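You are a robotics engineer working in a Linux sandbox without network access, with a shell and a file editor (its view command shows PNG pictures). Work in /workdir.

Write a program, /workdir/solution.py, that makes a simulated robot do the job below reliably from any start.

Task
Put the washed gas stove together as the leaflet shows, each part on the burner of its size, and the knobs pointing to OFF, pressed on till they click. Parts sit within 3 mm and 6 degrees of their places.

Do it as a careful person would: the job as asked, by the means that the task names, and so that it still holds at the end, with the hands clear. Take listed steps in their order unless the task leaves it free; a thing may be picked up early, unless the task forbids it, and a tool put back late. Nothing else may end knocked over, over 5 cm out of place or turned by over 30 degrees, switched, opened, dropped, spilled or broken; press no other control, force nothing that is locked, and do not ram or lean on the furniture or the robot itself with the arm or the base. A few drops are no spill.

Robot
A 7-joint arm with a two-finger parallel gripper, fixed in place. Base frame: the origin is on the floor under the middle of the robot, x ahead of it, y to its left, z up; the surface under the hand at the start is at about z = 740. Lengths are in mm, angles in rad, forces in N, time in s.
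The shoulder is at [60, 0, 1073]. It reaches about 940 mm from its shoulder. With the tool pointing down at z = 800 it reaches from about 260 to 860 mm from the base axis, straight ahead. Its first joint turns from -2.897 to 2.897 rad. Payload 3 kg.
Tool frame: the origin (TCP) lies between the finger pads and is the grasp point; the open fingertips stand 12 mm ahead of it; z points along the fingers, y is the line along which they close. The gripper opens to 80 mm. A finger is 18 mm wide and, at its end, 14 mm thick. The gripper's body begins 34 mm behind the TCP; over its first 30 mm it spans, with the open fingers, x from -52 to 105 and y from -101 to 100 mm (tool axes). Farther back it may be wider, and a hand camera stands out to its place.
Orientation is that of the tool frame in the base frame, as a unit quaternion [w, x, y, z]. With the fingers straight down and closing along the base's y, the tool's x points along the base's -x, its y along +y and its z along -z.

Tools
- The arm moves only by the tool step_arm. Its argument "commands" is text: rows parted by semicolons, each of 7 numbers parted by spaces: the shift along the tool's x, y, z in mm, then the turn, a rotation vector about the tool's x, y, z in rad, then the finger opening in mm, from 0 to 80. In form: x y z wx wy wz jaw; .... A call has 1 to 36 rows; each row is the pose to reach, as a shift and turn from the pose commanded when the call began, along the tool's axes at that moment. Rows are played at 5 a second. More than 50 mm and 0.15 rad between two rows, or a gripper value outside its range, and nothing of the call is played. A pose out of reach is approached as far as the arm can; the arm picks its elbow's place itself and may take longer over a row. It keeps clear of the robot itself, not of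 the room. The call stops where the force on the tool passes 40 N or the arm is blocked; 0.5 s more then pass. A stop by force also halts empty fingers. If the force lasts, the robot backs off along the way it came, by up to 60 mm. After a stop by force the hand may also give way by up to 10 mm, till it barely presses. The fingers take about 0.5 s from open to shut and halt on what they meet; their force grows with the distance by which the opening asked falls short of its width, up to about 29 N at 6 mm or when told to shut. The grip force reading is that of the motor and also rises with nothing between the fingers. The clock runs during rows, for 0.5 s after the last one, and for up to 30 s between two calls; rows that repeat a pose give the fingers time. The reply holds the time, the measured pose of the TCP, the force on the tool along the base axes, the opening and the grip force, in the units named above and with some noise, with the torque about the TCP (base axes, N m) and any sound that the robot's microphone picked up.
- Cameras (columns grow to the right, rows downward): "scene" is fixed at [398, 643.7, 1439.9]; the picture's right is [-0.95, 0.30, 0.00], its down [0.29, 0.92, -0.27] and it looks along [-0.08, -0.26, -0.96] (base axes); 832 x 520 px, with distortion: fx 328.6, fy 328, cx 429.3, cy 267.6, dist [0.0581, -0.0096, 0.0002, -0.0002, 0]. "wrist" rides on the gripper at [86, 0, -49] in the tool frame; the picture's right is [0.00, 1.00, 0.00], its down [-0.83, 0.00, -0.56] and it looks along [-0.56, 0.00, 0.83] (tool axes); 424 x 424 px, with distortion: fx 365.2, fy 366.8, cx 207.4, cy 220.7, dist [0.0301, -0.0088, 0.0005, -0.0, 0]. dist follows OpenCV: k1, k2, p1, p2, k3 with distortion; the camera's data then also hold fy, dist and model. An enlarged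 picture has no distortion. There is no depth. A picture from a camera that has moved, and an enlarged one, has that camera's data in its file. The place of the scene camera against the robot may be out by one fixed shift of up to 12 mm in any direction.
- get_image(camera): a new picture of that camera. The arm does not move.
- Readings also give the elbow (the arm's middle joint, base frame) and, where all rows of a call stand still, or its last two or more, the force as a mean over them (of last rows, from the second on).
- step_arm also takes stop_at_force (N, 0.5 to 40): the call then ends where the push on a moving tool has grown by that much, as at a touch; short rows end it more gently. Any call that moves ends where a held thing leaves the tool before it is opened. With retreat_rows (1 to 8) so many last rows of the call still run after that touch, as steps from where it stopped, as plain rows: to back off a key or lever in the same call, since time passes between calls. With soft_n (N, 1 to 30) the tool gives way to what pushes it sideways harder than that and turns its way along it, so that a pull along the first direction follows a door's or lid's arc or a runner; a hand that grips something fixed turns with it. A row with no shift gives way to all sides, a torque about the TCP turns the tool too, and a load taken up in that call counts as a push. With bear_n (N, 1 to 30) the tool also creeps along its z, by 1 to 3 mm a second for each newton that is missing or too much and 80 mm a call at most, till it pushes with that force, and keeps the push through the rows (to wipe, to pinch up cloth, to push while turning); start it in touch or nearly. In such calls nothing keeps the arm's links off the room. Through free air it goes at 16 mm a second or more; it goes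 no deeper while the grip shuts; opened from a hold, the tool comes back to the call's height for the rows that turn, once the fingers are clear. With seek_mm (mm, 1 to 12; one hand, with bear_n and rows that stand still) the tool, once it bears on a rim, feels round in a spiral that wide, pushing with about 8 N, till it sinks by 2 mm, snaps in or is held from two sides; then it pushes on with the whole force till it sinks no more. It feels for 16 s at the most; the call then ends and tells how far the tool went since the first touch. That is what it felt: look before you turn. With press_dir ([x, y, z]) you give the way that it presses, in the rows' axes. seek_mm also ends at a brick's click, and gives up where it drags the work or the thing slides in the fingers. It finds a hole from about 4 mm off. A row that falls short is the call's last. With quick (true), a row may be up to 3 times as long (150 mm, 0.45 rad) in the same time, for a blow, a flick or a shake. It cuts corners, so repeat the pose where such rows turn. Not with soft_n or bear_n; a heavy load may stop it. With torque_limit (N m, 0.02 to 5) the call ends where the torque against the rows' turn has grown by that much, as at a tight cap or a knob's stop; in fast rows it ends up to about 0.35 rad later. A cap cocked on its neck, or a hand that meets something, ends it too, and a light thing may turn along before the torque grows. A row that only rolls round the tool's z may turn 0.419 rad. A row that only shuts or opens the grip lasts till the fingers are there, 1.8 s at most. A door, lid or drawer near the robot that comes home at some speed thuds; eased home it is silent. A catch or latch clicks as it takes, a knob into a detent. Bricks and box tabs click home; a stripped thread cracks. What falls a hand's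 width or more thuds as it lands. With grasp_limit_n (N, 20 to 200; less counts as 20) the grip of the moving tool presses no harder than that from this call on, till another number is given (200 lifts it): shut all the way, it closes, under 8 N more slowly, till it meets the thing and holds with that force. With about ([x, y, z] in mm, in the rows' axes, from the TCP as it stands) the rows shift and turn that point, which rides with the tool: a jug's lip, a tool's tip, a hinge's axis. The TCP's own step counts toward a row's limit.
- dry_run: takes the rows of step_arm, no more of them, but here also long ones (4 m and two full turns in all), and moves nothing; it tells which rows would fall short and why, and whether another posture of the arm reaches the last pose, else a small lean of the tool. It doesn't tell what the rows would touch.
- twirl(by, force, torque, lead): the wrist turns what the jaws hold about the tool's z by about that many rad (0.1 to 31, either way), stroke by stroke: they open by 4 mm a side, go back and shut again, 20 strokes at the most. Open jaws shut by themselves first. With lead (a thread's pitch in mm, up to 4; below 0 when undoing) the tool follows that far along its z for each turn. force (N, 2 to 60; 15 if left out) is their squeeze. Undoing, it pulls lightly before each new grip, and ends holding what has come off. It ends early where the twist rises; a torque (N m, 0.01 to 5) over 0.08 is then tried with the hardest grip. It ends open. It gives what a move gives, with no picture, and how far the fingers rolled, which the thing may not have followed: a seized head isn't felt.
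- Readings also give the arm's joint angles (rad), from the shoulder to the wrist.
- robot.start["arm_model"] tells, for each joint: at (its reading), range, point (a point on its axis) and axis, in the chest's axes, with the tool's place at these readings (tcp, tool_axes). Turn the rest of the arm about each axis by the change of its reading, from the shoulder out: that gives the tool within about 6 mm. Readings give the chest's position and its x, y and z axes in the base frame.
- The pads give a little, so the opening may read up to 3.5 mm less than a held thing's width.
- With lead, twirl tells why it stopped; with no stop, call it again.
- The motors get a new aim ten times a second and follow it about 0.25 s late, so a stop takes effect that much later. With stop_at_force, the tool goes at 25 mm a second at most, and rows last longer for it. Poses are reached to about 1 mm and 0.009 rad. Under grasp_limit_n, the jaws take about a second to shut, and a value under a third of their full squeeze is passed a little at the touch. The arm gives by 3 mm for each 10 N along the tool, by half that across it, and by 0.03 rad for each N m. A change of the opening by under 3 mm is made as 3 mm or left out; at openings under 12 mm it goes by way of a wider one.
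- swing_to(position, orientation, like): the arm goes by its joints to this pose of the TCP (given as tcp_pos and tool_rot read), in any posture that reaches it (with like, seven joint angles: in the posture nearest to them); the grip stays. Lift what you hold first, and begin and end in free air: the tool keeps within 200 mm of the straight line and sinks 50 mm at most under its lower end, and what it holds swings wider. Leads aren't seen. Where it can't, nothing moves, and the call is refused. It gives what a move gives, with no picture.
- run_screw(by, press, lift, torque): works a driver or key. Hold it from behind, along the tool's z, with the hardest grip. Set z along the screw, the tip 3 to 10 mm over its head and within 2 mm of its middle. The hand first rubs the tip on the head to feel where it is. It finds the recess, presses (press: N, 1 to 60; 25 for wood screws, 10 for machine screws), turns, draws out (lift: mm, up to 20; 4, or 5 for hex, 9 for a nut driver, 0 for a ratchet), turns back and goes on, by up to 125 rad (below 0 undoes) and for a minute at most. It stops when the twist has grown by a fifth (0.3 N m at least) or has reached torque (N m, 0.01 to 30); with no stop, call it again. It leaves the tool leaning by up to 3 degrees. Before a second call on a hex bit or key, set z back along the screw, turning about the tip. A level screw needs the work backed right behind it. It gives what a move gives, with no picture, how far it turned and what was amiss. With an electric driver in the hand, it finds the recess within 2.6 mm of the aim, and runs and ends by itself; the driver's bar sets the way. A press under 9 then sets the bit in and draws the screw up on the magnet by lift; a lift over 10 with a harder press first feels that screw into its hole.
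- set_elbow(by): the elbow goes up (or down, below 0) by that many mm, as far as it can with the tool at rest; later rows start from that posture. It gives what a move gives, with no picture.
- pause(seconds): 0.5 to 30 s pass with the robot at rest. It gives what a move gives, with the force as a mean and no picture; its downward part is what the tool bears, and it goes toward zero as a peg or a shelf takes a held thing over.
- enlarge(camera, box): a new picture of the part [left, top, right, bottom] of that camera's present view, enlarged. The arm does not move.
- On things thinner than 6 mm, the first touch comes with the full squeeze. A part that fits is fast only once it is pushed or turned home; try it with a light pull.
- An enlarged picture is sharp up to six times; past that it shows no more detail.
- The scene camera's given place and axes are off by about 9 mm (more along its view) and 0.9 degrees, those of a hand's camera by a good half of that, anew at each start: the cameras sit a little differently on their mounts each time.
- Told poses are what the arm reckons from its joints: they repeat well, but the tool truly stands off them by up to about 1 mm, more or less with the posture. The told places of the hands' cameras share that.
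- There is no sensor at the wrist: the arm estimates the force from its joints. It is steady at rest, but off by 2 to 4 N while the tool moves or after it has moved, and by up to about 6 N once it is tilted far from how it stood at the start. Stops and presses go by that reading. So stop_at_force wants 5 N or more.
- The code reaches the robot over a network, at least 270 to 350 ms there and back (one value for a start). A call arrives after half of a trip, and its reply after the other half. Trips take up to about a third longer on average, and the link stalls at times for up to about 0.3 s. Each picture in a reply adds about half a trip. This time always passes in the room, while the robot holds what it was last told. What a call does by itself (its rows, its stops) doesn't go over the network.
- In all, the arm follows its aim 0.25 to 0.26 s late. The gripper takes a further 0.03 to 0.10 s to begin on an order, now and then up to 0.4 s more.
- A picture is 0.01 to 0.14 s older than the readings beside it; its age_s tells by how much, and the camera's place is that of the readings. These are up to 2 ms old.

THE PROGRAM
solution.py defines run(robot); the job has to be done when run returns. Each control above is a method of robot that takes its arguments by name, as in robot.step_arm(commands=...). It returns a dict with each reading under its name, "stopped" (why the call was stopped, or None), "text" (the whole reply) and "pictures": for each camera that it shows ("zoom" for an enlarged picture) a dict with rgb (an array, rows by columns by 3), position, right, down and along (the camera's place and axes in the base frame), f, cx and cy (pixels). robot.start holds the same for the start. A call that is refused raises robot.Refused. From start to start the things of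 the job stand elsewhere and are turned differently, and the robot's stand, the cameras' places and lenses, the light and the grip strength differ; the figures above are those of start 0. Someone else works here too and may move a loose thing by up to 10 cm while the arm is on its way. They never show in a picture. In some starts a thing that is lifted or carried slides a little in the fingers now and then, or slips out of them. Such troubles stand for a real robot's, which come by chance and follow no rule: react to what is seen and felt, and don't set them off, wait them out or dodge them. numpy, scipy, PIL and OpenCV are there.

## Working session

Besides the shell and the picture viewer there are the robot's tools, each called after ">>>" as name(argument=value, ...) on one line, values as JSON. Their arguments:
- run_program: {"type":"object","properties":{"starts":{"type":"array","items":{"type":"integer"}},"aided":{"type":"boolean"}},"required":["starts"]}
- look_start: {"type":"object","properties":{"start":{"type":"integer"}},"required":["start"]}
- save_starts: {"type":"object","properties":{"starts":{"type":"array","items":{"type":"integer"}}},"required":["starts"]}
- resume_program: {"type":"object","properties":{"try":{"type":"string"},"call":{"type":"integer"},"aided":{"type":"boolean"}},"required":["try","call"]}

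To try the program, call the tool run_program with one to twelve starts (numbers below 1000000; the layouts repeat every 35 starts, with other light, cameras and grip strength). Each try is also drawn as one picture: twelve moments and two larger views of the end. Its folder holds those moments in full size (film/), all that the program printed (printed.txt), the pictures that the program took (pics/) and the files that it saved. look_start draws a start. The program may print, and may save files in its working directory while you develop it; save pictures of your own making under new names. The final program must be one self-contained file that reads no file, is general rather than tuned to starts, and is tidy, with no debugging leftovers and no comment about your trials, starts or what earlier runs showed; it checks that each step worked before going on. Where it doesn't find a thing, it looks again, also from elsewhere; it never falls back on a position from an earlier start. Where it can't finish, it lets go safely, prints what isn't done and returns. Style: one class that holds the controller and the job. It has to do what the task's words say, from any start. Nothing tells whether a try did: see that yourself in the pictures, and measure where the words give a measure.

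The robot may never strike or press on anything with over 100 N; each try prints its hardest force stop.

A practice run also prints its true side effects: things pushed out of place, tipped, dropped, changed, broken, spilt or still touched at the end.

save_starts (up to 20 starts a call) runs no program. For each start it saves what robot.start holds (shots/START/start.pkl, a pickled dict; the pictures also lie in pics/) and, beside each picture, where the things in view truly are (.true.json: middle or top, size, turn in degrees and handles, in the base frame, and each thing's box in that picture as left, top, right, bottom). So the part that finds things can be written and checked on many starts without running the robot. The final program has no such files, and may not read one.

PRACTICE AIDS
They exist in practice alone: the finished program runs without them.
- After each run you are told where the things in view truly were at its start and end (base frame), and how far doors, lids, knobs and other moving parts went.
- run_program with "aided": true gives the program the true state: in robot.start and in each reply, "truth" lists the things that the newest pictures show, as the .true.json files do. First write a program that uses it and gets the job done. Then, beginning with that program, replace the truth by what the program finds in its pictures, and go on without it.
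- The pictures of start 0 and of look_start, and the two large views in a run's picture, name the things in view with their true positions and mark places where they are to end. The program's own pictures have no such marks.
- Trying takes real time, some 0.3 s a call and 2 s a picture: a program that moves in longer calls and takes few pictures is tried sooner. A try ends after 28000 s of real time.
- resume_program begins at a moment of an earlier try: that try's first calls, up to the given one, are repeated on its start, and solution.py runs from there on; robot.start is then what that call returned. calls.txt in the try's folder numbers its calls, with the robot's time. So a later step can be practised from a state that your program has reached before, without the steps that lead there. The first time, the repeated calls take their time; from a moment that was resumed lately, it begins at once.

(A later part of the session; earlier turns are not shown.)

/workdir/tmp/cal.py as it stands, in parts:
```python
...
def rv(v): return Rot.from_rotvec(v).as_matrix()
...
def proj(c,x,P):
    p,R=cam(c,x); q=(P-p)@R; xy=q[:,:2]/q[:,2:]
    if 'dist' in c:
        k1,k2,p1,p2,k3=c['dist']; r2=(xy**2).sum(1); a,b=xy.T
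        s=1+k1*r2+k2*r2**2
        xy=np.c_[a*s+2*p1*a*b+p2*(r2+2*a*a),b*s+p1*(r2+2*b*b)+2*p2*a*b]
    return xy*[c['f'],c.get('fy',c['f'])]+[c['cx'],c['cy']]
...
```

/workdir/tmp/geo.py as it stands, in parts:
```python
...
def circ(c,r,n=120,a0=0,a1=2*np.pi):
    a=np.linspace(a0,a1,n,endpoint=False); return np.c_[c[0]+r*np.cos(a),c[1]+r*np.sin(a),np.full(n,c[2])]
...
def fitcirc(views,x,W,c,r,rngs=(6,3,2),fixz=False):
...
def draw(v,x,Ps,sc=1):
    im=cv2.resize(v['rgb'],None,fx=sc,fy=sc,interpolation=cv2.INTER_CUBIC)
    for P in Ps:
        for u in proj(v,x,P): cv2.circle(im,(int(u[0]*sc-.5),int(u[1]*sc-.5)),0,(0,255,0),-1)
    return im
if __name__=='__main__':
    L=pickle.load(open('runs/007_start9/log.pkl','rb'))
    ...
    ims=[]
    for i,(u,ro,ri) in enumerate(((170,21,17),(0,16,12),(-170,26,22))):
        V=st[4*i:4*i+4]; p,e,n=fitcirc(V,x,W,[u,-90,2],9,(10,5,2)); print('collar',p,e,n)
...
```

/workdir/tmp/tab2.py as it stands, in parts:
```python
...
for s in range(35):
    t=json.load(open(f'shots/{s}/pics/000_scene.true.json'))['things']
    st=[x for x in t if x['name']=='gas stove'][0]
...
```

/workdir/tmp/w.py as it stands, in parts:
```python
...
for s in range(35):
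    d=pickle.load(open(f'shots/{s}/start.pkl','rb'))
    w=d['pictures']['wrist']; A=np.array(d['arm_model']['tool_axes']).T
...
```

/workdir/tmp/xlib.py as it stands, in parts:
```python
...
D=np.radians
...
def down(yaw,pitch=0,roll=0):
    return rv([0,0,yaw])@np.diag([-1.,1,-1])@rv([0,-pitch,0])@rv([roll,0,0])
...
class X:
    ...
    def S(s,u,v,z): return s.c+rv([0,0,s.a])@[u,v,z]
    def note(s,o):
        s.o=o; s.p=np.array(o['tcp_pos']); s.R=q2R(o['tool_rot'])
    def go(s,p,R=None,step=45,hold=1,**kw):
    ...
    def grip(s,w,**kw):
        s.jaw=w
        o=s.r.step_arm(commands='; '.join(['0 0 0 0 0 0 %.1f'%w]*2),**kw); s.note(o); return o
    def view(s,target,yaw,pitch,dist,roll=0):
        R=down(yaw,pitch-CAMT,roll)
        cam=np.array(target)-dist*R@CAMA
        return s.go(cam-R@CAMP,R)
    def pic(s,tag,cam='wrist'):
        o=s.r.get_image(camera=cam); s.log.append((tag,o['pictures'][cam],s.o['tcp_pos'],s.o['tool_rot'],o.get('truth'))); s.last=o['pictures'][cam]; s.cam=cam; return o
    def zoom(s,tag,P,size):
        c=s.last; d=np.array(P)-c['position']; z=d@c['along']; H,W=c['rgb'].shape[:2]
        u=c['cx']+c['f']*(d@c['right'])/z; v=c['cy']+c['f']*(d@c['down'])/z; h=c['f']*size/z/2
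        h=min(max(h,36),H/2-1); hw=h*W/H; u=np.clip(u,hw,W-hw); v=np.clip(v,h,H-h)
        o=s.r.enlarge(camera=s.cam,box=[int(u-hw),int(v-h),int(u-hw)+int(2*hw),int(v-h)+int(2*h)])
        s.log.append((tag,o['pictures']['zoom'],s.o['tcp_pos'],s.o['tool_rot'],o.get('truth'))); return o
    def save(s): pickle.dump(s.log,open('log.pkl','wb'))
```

View /workdir/tmp/a.png

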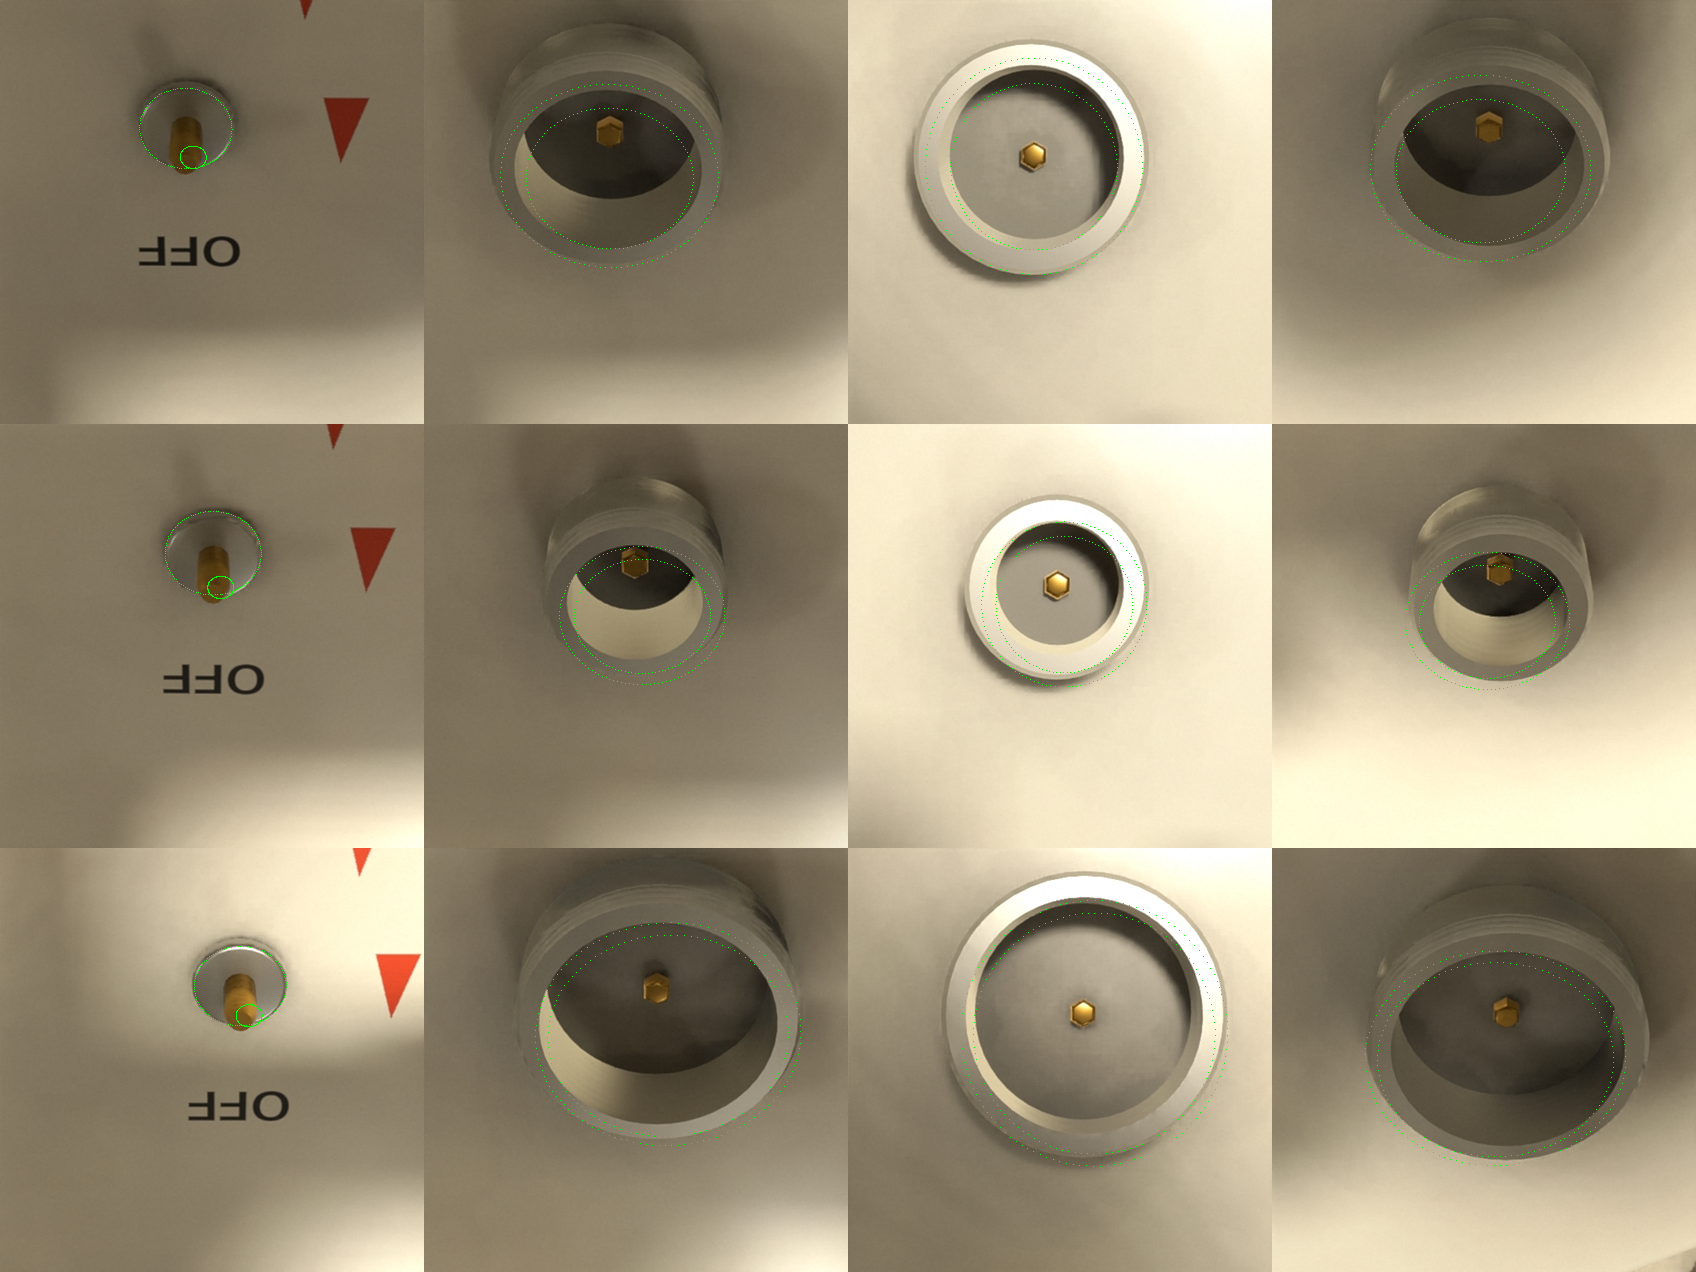

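```bash
cd /workdir; python3 - <<'E'
s=open('tmp/geo.py').read()
a=s.index("    for i,(u,ro,ri)")
s=s[:a]+'''    for i,(u,ro,ri) in enumerate(((171.45,22,18),(1.45,17,13),(-168.55,27,23))):
        V=st[4*i:4*i+4]; p,e,n=fitcirc(V,x,W,[u,-88.9,15],2.1,(3,2)); print('stemtop',p,e,n)
        ims.append(cv2.resize(draw(V[0],x,[W(circ(p,p[3],30)),W(circ([u,-88.9,2],3,30)),W(circ([u,-88.9,2],9,60))],4)[400:824+100,500:924+100],(424,424)))
        V=so[3*i:3*i+3]; p,e,n=fitcirc(V,x,W,[u,41.1,18],ri,(8,4,2)); print('inner',p,e,n)
        q,e,n=fitcirc(V,x,W,p[:3],p[3]+3.7,(3,2)); print('outer',q,e,n)
        q2,e,n=fitcirc(V[1:2],x,W,p[:3]-[0,0,3],p[3]+5,(3,2),True); print('outer2',q2,e,n)
        ims+= [draw(v,x,[W(circ(p,p[3])),W(circ(q,q[3]))]) for v in V]
    cv2.imwrite('tmp/a.png',np.vstack([np.hstack(ims[i:i+4]) for i in (0,4)])[...,::-1])
'''
open('tmp/geo.py','w').write(s)
E
python3 tmp/geo.py
```

```text
92
0.5 [   1.991    4.957  -10.21    -0.007   -0.004    0.     473.123   80.148  807.176   -1.576  169.996  -19.518 -114.808] 0.24702675821888678
stemtop [171.543 -88.949  14.451   1.982] 0.34713597426177906 363
inner [171.273  41.008  17.385  17.978] 0.25014921755231784 298
outer [171.371  41.048  17.432  21.857] 0.5002032633983978 333
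outer2 [171.613  41.257  14.385  23.159] 0.17821087727429186 119
stemtop [  1.458 -88.85   14.339   1.957] 0.3366950554123863 416
inner [ 1.495 40.952 17.684 12.972] 0.3168369432609299 310
outer [ 1.483 41.156 17.4   16.855] 0.33970646565320683 319
outer2 [ 1.555 41.294 14.684 18.127] 0.16547613749359408 117
stemtop [-168.48   -89.236   14.74     1.965] 0.33788010962543835 377
inner [-168.463   40.944   17.509   22.935] 0.2486766804603049 358
outer [-168.519   40.899   17.538   26.806] 0.23831182907640838 333
outer2 [-168.51    41.033   14.509   28.127] 0.20716042990038513 117
```

View /workdir/tmp/a.png

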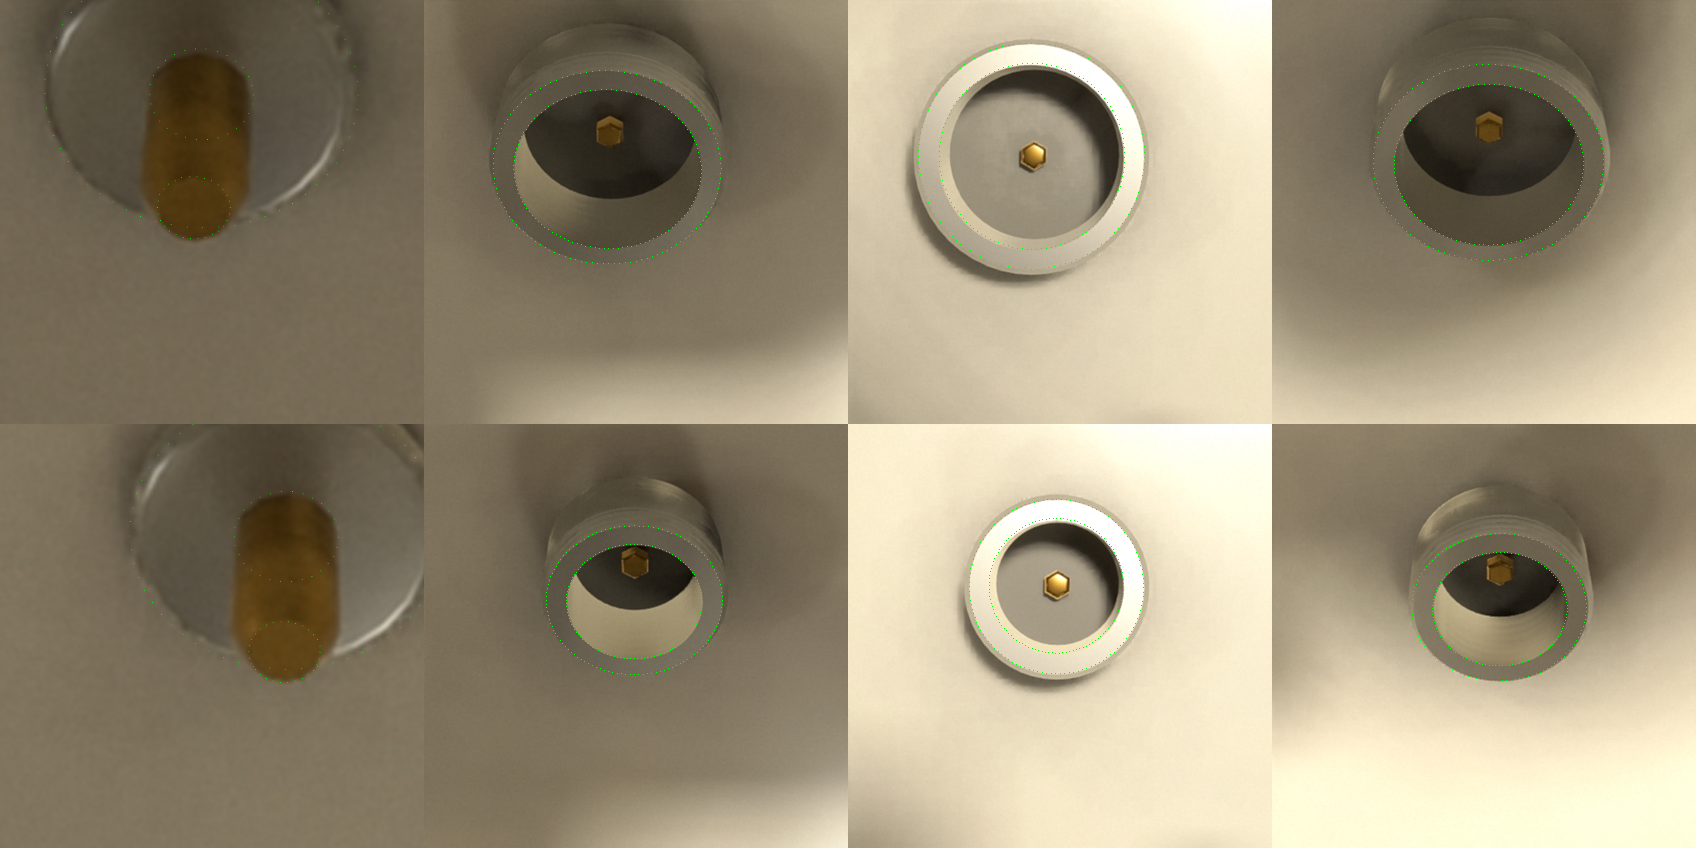

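```bash
cd /workdir; cp tmp/xlib.py solution.py; cat >> solution.py <<'E'
def run(robot):
    x=X(robot); S=x.S; yaw=x.yaw
    x.go(x.p+[0,0,20])
    for n,i,sz in [('medium drip dish',0,160),('small drip dish',0,160),('large drip dish',0,160),('large burner cap',0,90),('stove knob',0,70),('large burner crown',0,90),('medium burner crown',0,90),('small burner crown',0,80),('pan support',1,210)]:
        P=np.array(x.T[n][i]['centre']); yw=np.arctan2(P[1],P[0])
        x.go([x.p[0],x.p[1],1000]); x.view(P,yw,D(30),330)
        for dy,pt,ds in ((0,8,250),(60,34,250),(-60,34,250),(0,52,300)):
            if n=='stove knob' and dy==60: dy=20
            if n=='stove knob' and pt==52: dy=-40
            if n=='large burner cap' and pt==52: dy=50
            x.view(P,yw+D(dy),D(pt),ds+(40 if sz>200 else 0)); x.pic(n); x.zoom(n+' z',P,sz)
    x.go([x.p[0],x.p[1],1000])
    R=down(yaw); P=S(0,30,900); x.go(S(0,-60,1000),R); x.go(P,R)
    def raw(row,n=2,**kw):
        p,R=x.p,x.R
        o=robot.step_arm(commands='; '.join([' '.join(map(str,row))+' 80']*n),**kw); x.note(o)
        print(row,n,(R.T@(x.p-p)).round(1),Rot.from_matrix(R.T@x.R).as_rotvec().round(3))
    for k in range(4): raw([0]*6)
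    for k in range(3): 
        p=x.p; x.note(robot.pause(seconds=0.5)); print('pause',(x.p-p).round(1))
    for d in (0.3,0.3,0.3,-0.3,-0.3,-0.3,1,1,-1,-1): raw([d,0,0,0,0,0])
    for d in (0.3,0.3,0.3,-0.3,-0.3,-0.3): raw([0,d,0,0,0,0],5)
    for d in (0.004,0.004,-0.004,-0.004): raw([0,0,0,0,0,d])
    sc=robot.start['pictures']['scene']['position']
    P=np.array([430,-100,1080.]); d=sc-P; d/=np.linalg.norm(d)
    az=np.arctan2(d[1],d[0]); el=np.arcsin(d[2])
    x.go(S(0,-60,1050),R)
    x.go(P,down(az+np.pi/2,0,el*0.8)); x.pic('hand','scene'); x.zoom('hand',P+[0,0,40],200)
    x.go(P,down(az+np.pi/2,0,0))
    x.go(P,down(az+np.pi,el*0.8,0)); x.pic('hand','scene'); x.zoom('hand',P+[0,0,40],200)
    x.grip(0); x.zoom('hand',P+[0,0,40],200)
    x.save()
E
```

```text
(no output)
```

>>> run_program(starts=[9], aided=true)

```text
start 9: the program ran to its end; ended at 235 s after 167 calls; force stops 0; side effects: none; picture: runs/008_start9/film.png
truly, at the start (base frame, mm): gas stove middle [488.0, 78.0, 782.0], turned -90.0 degrees; large drip dish middle [530.0, -457.0, 754.0], turned -90.0 degrees; large burner crown middle [597.0, 475.0, 758.0], turned -92.0 degrees; large burner cap middle [488.0, -340.0, 755.0], turned 77.0 degrees; pan support middle [387.0, 613.0, 775.0], turned -92.0 degrees; small drip dish middle [375.0, -457.0, 754.0], turned -90.0 degrees; small burner crown middle [318.0, 478.0, 758.0], turned -108.0 degrees; small burner cap middle [570.0, -250.0, 755.0], turned -90.0 degrees; pan support middle [465.0, 444.0, 775.0], turned -77.0 degrees; medium drip dish middle [370.0, -295.0, 754.0], turned -90.0 degrees; medium burner crown middle [325.0, 409.0, 758.0], turned -93.0 degrees; medium burner cap middle [490.0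, -240.0, 755.0], turned -90.0 degrees; pan support middle [556.0, 606.0, 775.0], turned -62.0 degrees; stove knob middle [588.0, 390.0, 761.0], turned -92.0 degrees; stove knob middle [666.0, -220.0, 761.0], turned 164.0 degrees; stove knob middle [659.0, -405.0, 761.0], turned 168.0 degrees
truly, at the end (base frame, mm): gas stove middle [488.0, 78.0, 782.0], turned -90.0 degrees; large drip dish middle [530.0, -457.0, 754.0], turned -90.0 degrees; large burner crown middle [597.0, 475.0, 758.0], turned -92.0 degrees; large burner cap middle [488.0, -340.0, 755.0], turned 77.0 degrees; pan support middle [387.0, 613.0, 775.0], turned -92.0 degrees; small drip dish middle [375.0, -457.0, 754.0], turned -90.0 degrees; small burner crown middle [318.0, 478.0, 758.0], turned -108.0 degrees; small burner cap middle [570.0, -250.0, 755.0], turned -90.0 degrees; pan support middle [465.0, 444.0, 775.0], turned -77.0 degrees; medium drip dish middle [370.0, -295.0, 754.0], turned -90.0 degrees; medium burner crown middle [325.0, 409.0, 758.0], turned -93.0 degrees; medium burner cap middle [490.0, -240.0, 755.0], turned -90.0 degrees; pan support middle [556.0, 606.0, 775.0], turned -62.0 degrees; stove knob middle [588.0, 390.0, 761.0], turned -92.0 degrees; stove knob middle [666.0, -220.0, 761.0], turned 164.0 degrees; stove knob middle [659.0, -405.0, 761.0], turned 168.0 degrees
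go [ 260.8 -207.9  917.8] err [20.1 -6.4 -1.8] [0.025 0.052 0.179] None [0.4, 0.6, -0.1] 80.0 ['out of reach, approached as far as the arm can: row 7 (row 7: joint 4 at its end (1 is at the shoulder); short by 6.0 mm and 0.052 rad)']
go [612.8 487.6 923.4] err [-14.8 -13.6  11.7] [-0.    -0.07   0.005] None [-1.5, -0.4, 0.9] 80.0 ['out of reach, approached as far as the arm can: row 3 (row 3: the arm is stretched; short by 23.0 mm and 0.07 rad)']
[0, 0, 0, 0, 0, 0] 2 [-0.   0.1 -0.1] [ 0.    -0.002 -0.   ]
[0, 0, 0, 0, 0, 0] 2 [ 0.1  0.  -0. ] [0. 0. 0.]
[0, 0, 0, 0, 0, 0] 2 [0. 0. 0.] [0. 0. 0.]
[0, 0, 0, 0, 0, 0] 2 [0. 0. 0.] [0. 0. 0.]
pause [0.1 0.  0. ]
pause [0. 0. 0.]
pause [-0.1  0.   0. ]
[0.3, 0, 0, 0, 0, 0] 2 [0. 0. 0.] [0. 0. 0.]
[0.3, 0, 0, 0, 0, 0] 2 [0. 0. 0.] [0. 0. 0.]
[0.3, 0, 0, 0, 0, 0] 2 [ 0.5 -0.4  0.2] [0. 0. 0.]
[-0.3, 0, 0, 0, 0, 0] 2 [0. 0. 0.] [0. 0. 0.]
[-0.3, 0, 0, 0, 0, 0] 2 [-0.5  0.7  0. ] [0. 0. 0.]
[-0.3, 0, 0, 0, 0, 0] 2 [-0.   0.  -0.1] [0. 0. 0.]
[1, 0, 0, 0, 0, 0] 2 [ 0.7 -0.8 -0.2] [0. 0. 0.]
[1, 0, 0, 0, 0, 0] 2 [1.4 0.7 0.2] [0. 0. 0.]
[-1, 0, 0, 0, 0, 0] 2 [-1.5 -0.5  0.2] [0. 0. 0.]
[-1, 0, 0, 0, 0, 0] 2 [-0.7  0.5 -0.2] [0. 0. 0.]
[0, 0.3, 0, 0, 0, 0] 5 [-0.   0.  -0.1] [0. 0. 0.]
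[0, 0.3, 0, 0, 0, 0] 5 [0. 0. 0.] [0. 0. 0.]
[0, 0.3, 0, 0, 0, 0] 5 [0.2 0.7 0.2] [0. 0. 0.]
[0, -0.3, 0, 0, 0, 0] 5 [0. 0. 0.] [0. 0. 0.]
[0, -0.3, 0, 0, 0, 0] 5 [-0.2 -0.9 -0. ] [0. 0. 0.]
[0, -0.3, 0, 0, 0, 0] 5 [0. 0. 0.] [0. 0. 0.]
[0, 0, 0, 0, 0, 0.004] 2 [0. 0. 0.] [ 0.    -0.     0.008]
[0, 0, 0, 0, 0, 0.004] 2 [0. 0. 0.] [0. 0. 0.]
[0, 0, 0, 0, 0, -0.004] 2 [0. 0. 0.] [0. 0. 0.]
[0, 0, 0, 0, 0, -0.004] 2 [0. 0. 0.] [-0.     0.    -0.008]
```

```bash
cd /workdir; cat > tmp/geo2.py <<'E'
import sys; sys.path.insert(0,'tmp')
from geo import *
L=pickle.load(open('runs/008_start9/log.pkl','rb'))
x=np.array([1.991,4.957,-10.21,-0.0067,-0.0042,0.0003])
Z=lambda n:[l[1] for l in L if l[0]==n+' z']
W=lambda P:P
if __name__=='__main__':
    H=[l for l in L if l[0]=='hand']
    ims=[]
    for l in (H[1],H[3]):
        c=l[1]; q=l[3]; R=Rot.from_quat([q[1],q[2],q[3],q[0]]).as_matrix()
        ax=0 if len(ims)==0 else 1
        # orthographic resample on the tool's mid plane, 3 px per mm
        a,b=np.meshgrid(np.arange(-130,130,1/3),np.arange(-130,40,1/3))
        Q=np.zeros(a.shape+(3,)); Q[...,ax]=a; Q[...,2]=b
        uv=proj(c,np.zeros(6),Q.reshape(-1,3)@R.T+l[2]).reshape(a.shape+(2,)).astype(np.float32)
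        im=cv2.remap(c['rgb'],uv[...,0],uv[...,1],cv2.INTER_CUBIC)
        for g in range(-120,130,20):
            cv2.line(im,((g+130)*3,0),((g+130)*3,509),(0,255,0),1); cv2.putText(im,str(g),((g+130)*3,12),0,.4,(255,0,255))
            cv2.line(im,(0,(g+130)*3),(779,(g+130)*3),(0,255,0),1); cv2.putText(im,str(g),(0,(g+130)*3),0,.4,(255,0,255))
        ims.append(im); print(R.T@(c['position']-l[2]))
    cv2.imwrite('tmp/a.png',np.hstack(ims)[...,::-1])
    rows=[np.hstack([v['rgb'] for v in Z(n)]) for n in ('large drip dish','stove knob','medium burner crown','pan support')]
    cv2.imwrite('tmp/b.png',np.vstack(rows)[...,::-1])
E
python3 tmp/geo2.py
```

```text
[   0.747 -483.304  -43.696]
[ 341.789    0.388 -343.274]
```

View /workdir/tmp/a.png

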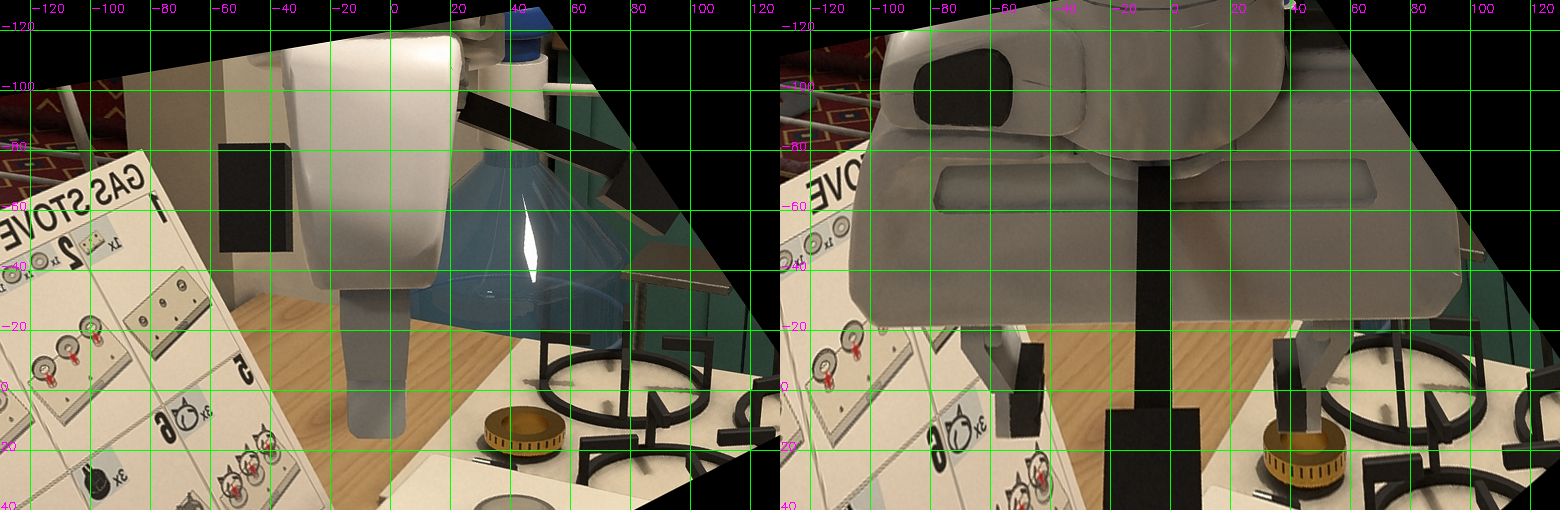

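View /workdir/tmp/b.png

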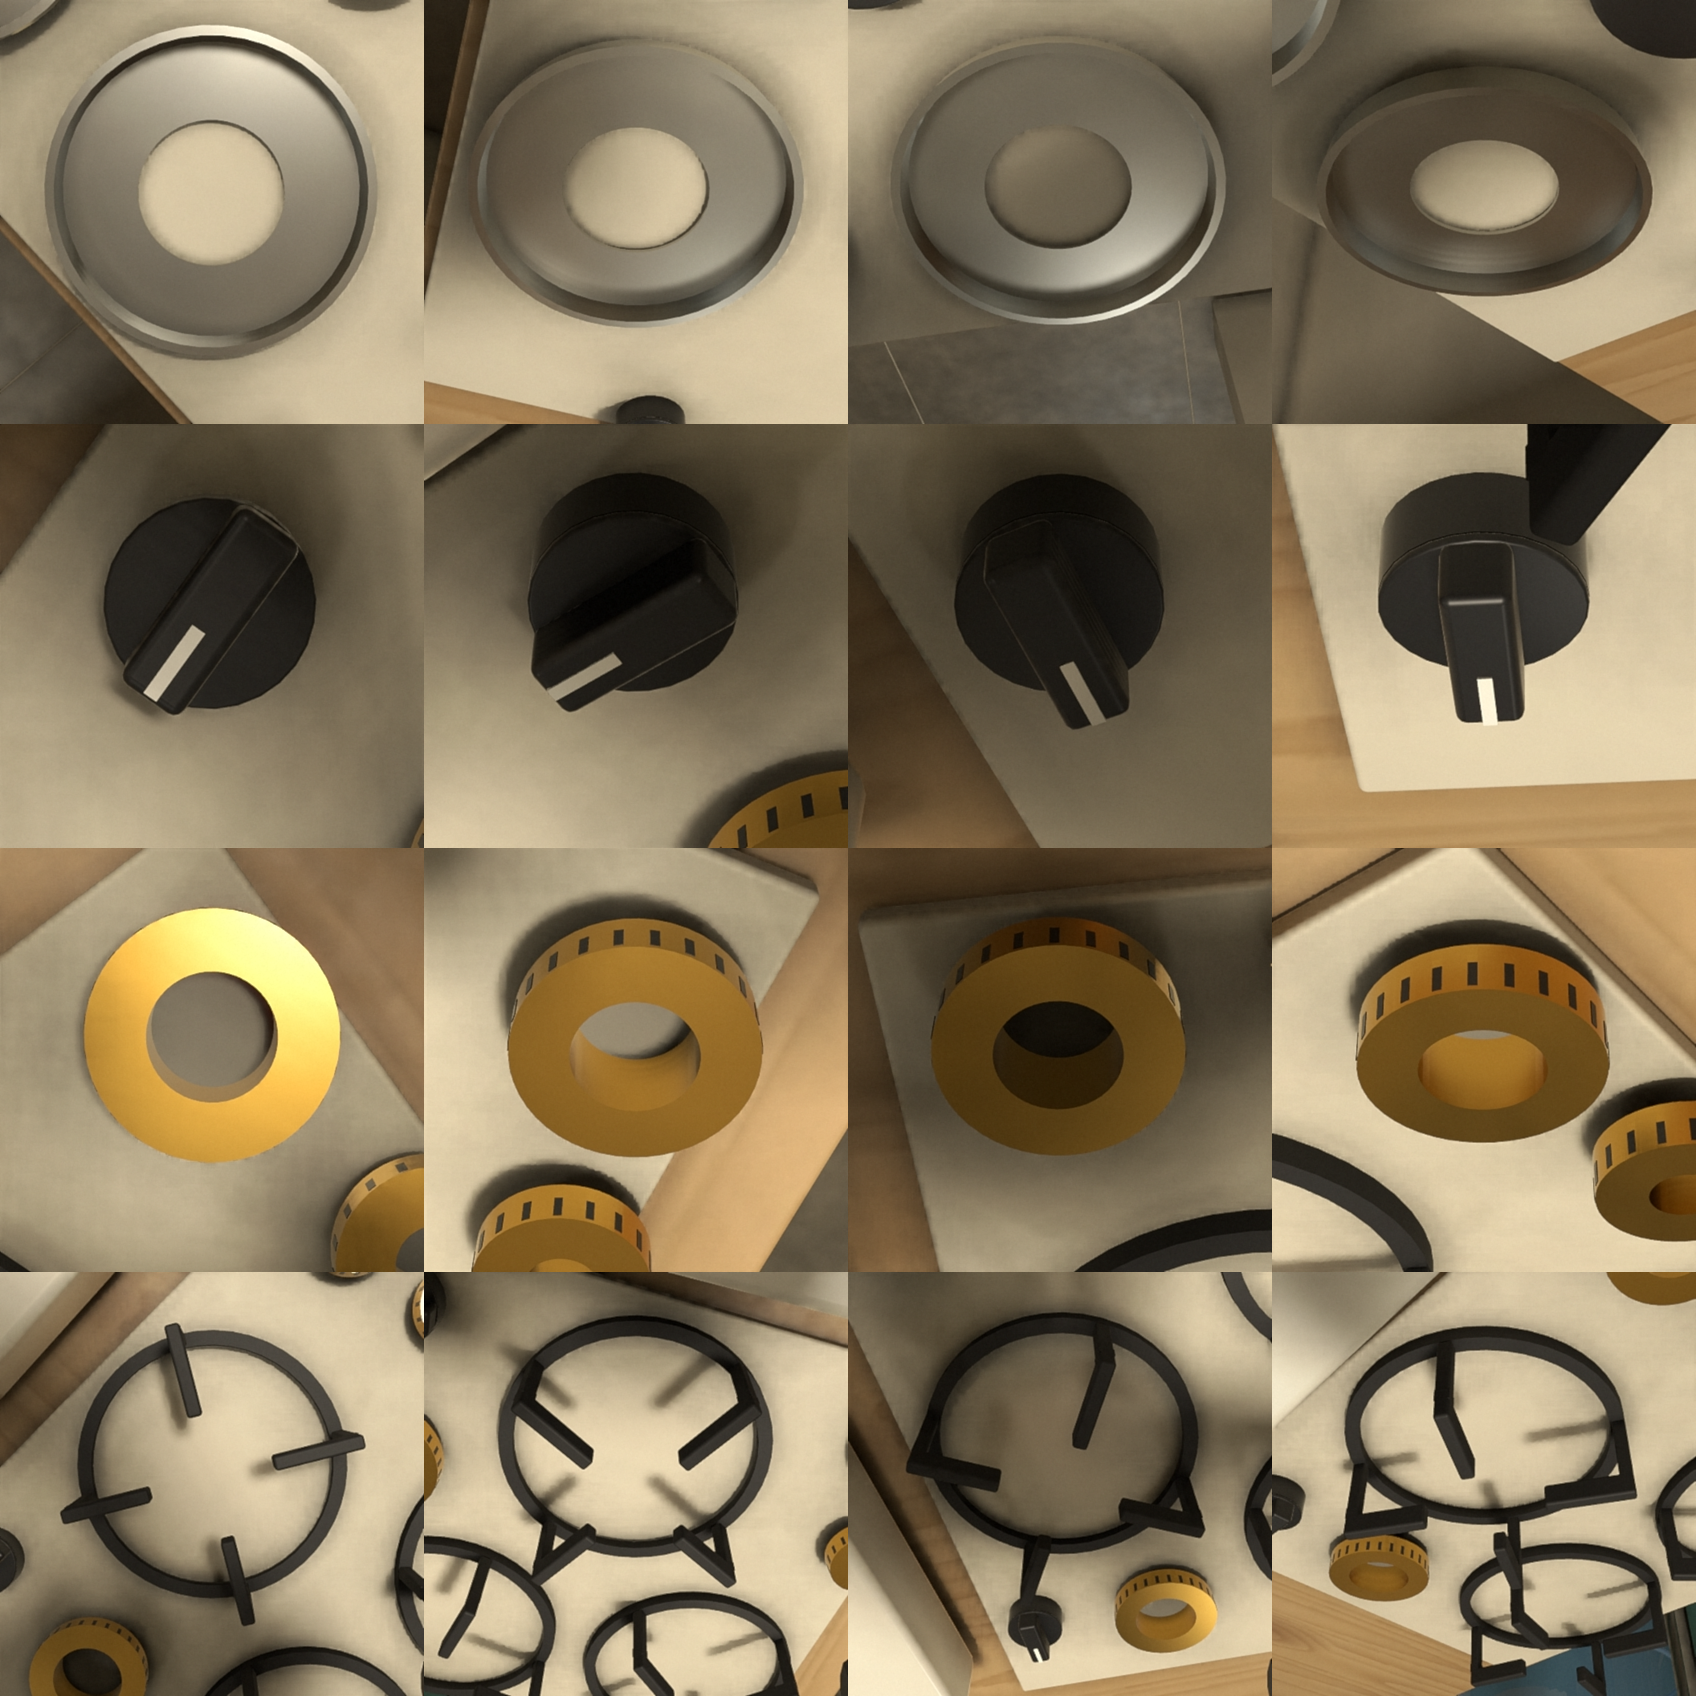

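```bash
cd /workdir; cat > tmp/geo3.py <<'E'
import sys; sys.path.insert(0,'tmp')
from geo2 import *
def best(V,c,r,dz=0):
    # grid start, then refine
    b=None
    for dx in (-1,0,1):
      for dy in (-1,0,1):
        p,e,n=fitcirc(V,x,W,np.array(c)+[dx,dy,0],r,(5,3,2))
        if b is None or n/(e+.3)>b[2]/(b[1]+.3): b=(p,e,n)
    return b
ims=[]
for n,c,rs in [('large drip dish',(530,-457),[(750.5,29),(760.5,60.3),(760.5,63.5),(750.5,57.5)]),('medium drip dish',(370,-295),[(750.5,24),(760.5,60.3),(760.5,63.5)]),('small drip dish',(375,-457),[(750.5,19)]),
    ('large burner cap',(488,-340),[(762,33)]),('large burner crown',(597,475),[(768.5,32),(768.5,19)]),('medium burner crown',(325,409),[(768.5,27),(768.5,14)]),('small burner crown',(318,478),[(768.5,22),(768.5,9)]),('stove knob',(588,390),[(763,18)]),('pan support',(465,444),[(755,73),(755,66)])]:
    V=Z(n)[:4]; Ps=[]
    for z,r in rs:
        p,e,k=best(V,[c[0],c[1],z],r); print(n,p,round(e,2),k); Ps.append(circ(p,p[3]))
    if n in('large drip dish','large burner cap','stove knob','pan support'): ims.append(np.hstack([draw(v,x,Ps) for v in V]))
cv2.imwrite('tmp/a.png',np.vstack(ims)[...,::-1])
E
python3 tmp/geo3.py
```

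```text
large drip dish [ 529.77  -456.338  751.423   28.841] 0.38 442
large drip dish [ 529.759 -456.447  760.509   59.875] 0.29 443
large drip dish [ 529.801 -456.427  760.502   63.485] 0.46 445
large drip dish [ 529.736 -456.417  751.393   58.469] 0.39 347
medium drip dish [ 370.089 -294.475  751.153   23.967] 0.26 476
medium drip dish [ 370.051 -294.508  760.177   59.949] 0.39 440
medium drip dish [ 370.059 -294.505  760.149   63.562] 0.31 466
small drip dish [ 374.674 -456.51   751.35    18.868] 0.28 443
large burner cap [ 487.772 -339.473  760.703   32.722] 0.26 367
large burner crown [596.298 475.251 768.615  31.964] 0.28 398
large burner crown [596.267 475.239 768.672  18.994] 0.29 433
medium burner crown [324.671 409.129 768.989  26.956] 0.28 439
medium burner crown [324.731 409.161 769.059  13.91 ] 0.26 467
small burner crown [317.355 478.538 768.816  21.981] 0.53 426
small burner crown [317.451 478.615 768.872   8.898] 0.54 444
stove knob [588.279 390.434 763.165  17.866] 0.5 374
pan support [465.225 445.025 756.813  72.846] 0.25 416
pan support [465.529 444.845 750.638  65.468] 0.31 297
```

```bash
cd /workdir; cat > tmp/tab3.py <<'E'
import pickle, numpy as np, cv2, json, collections
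for s in range(35):
    t=json.load(open(f'shots/{s}/pics/000_scene.true.json'))['things']
    st=[x for x in t if x['name']=='gas stove'][0]
    t2=json.load(open(f'shots/{s}/pics/000_wrist.true.json'))['things']
    a=np.radians(st['yaw']); R=np.array([[np.cos(a),np.sin(a)],[-np.sin(a),np.cos(a)]])
    out=[]
    for x in t2:
        if any(k in x['name'] for k in ('knob','cap','crown','gas')) or x['name'].endswith(('dish','support')): continue
        p=R@(np.array(x['centre'][:2])-st['centre'][:2])-[0,26]
        out.append(f"{x['name'][:12]} {p.round()} {x['yaw']-st['yaw']}"+(f" {x['size']} {x['foot_top_z']}" if s<8 else ''))
    if out: print(s,out)
E
python3 tmp/tab3.py
cat > tmp/ortho.py <<'E'
import sys; sys.path.insert(0,'tmp')
from cal import *
import json
ims=[]
for s,z in ((15,740),(15,1000),(14,1000),(13,740),(13,1000),(16,1000)):
    d=pickle.load(open(f'shots/{s}/start.pkl','rb')); c=d['pictures']['scene']
    st=json.load(open(f'shots/{s}/pics/000_scene.true.json'))['things'][0]
    a,b=np.meshgrid(np.arange(0,1000,2.),np.arange(700,-300,-2.))
    P=np.c_[a.ravel(),b.ravel()+26,np.full(a.size,z)]@rv([0,0,np.radians(st['yaw'])]).T+(st['centre'][:2]+[0])
    uv=proj(c,np.zeros(6),P).reshape(a.shape+(2,)).astype(np.float32)
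    im=cv2.remap(c['rgb'],uv[...,0],uv[...,1],cv2.INTER_CUBIC)
    for g in range(0,500,50):
        cv2.line(im,(g,0),(g,499),(0,255,0),1); cv2.putText(im,str(g*2),(g,12),0,.4,(255,0,255))
        cv2.line(im,(0,g),(499,g),(0,255,0),1); cv2.putText(im,str(700-2*g),(0,g),0,.4,(255,0,255))
    cv2.putText(im,f'{s} z{z}',(300,490),0,.8,(255,255,0),2); ims.append(im)
cv2.imwrite('tmp/a.png',np.vstack([np.hstack(ims[:3]),np.hstack(ims[3:])])[...,::-1])
E
python3 tmp/ortho.py
```

```text
22 ['drip dish bo [448.  -6.] 1.0']
```

View /workdir/tmp/a.png

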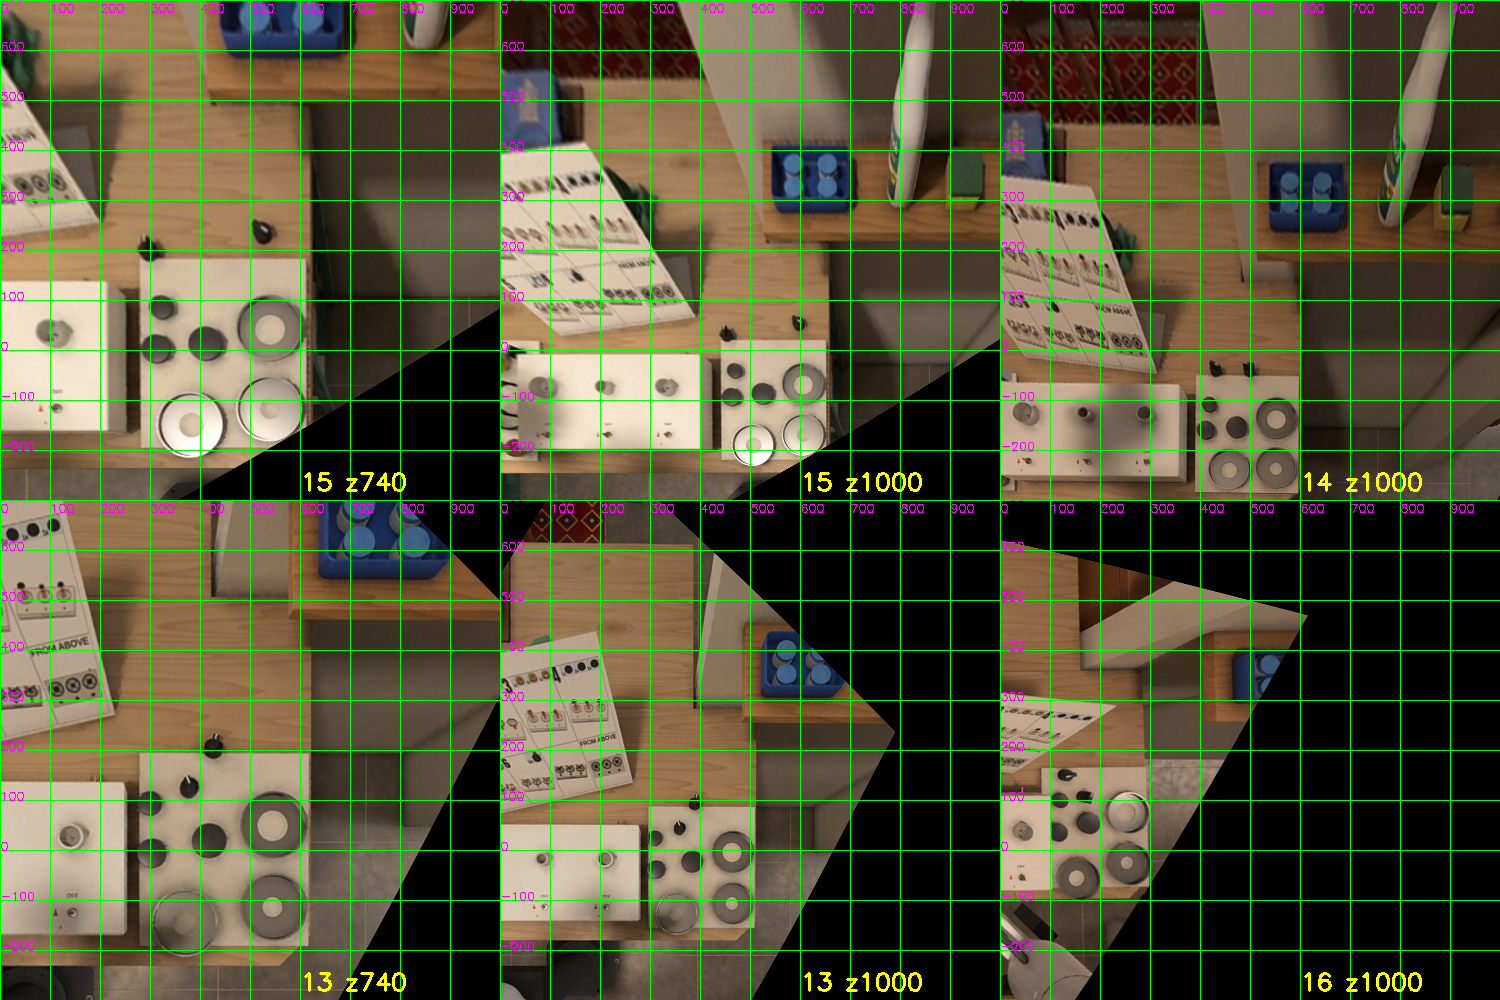

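```bash
cd /workdir; cat > tmp/ortho.py <<'E'
import sys; sys.path.insert(0,'tmp')
from cal import *
import json
ims=[]
for s in range(35):
    z=740
    d=pickle.load(open(f'shots/{s}/start.pkl','rb')); c=d['pictures']['scene']
    st=json.load(open(f'shots/{s}/pics/000_scene.true.json'))['things'][0]
    a,b=np.meshgrid(np.arange(-350,450,2.5),np.arange(400,50,-2.5))
    P=np.c_[a.ravel(),b.ravel()+26,np.full(a.size,z)]@rv([0,0,np.radians(st['yaw'])]).T+(st['centre'][:2]+[0])
    uv=proj(c,np.zeros(6),P).reshape(a.shape+(2,)).astype(np.float32)
    im=cv2.remap(c['rgb'],uv[...,0],uv[...,1],cv2.INTER_CUBIC)
    for g in (-200,0,200): cv2.line(im,(int((g+350)/2.5),0),(int((g+350)/2.5),499),(0,255,0),1)
    for g in (200,300): cv2.line(im,(0,int((400-g)/2.5)),(499,int((400-g)/2.5)),(0,255,0),1)
    cv2.putText(im,f'{s}',(3,20),0,.7,(255,255,0),2); ims.append(im)
cv2.imwrite('tmp/a.png',np.vstack([np.hstack(ims[i:i+5]) for i in range(0,35,5)])[...,::-1])
E
python3 tmp/ortho.py
```

```text
(no output)
```

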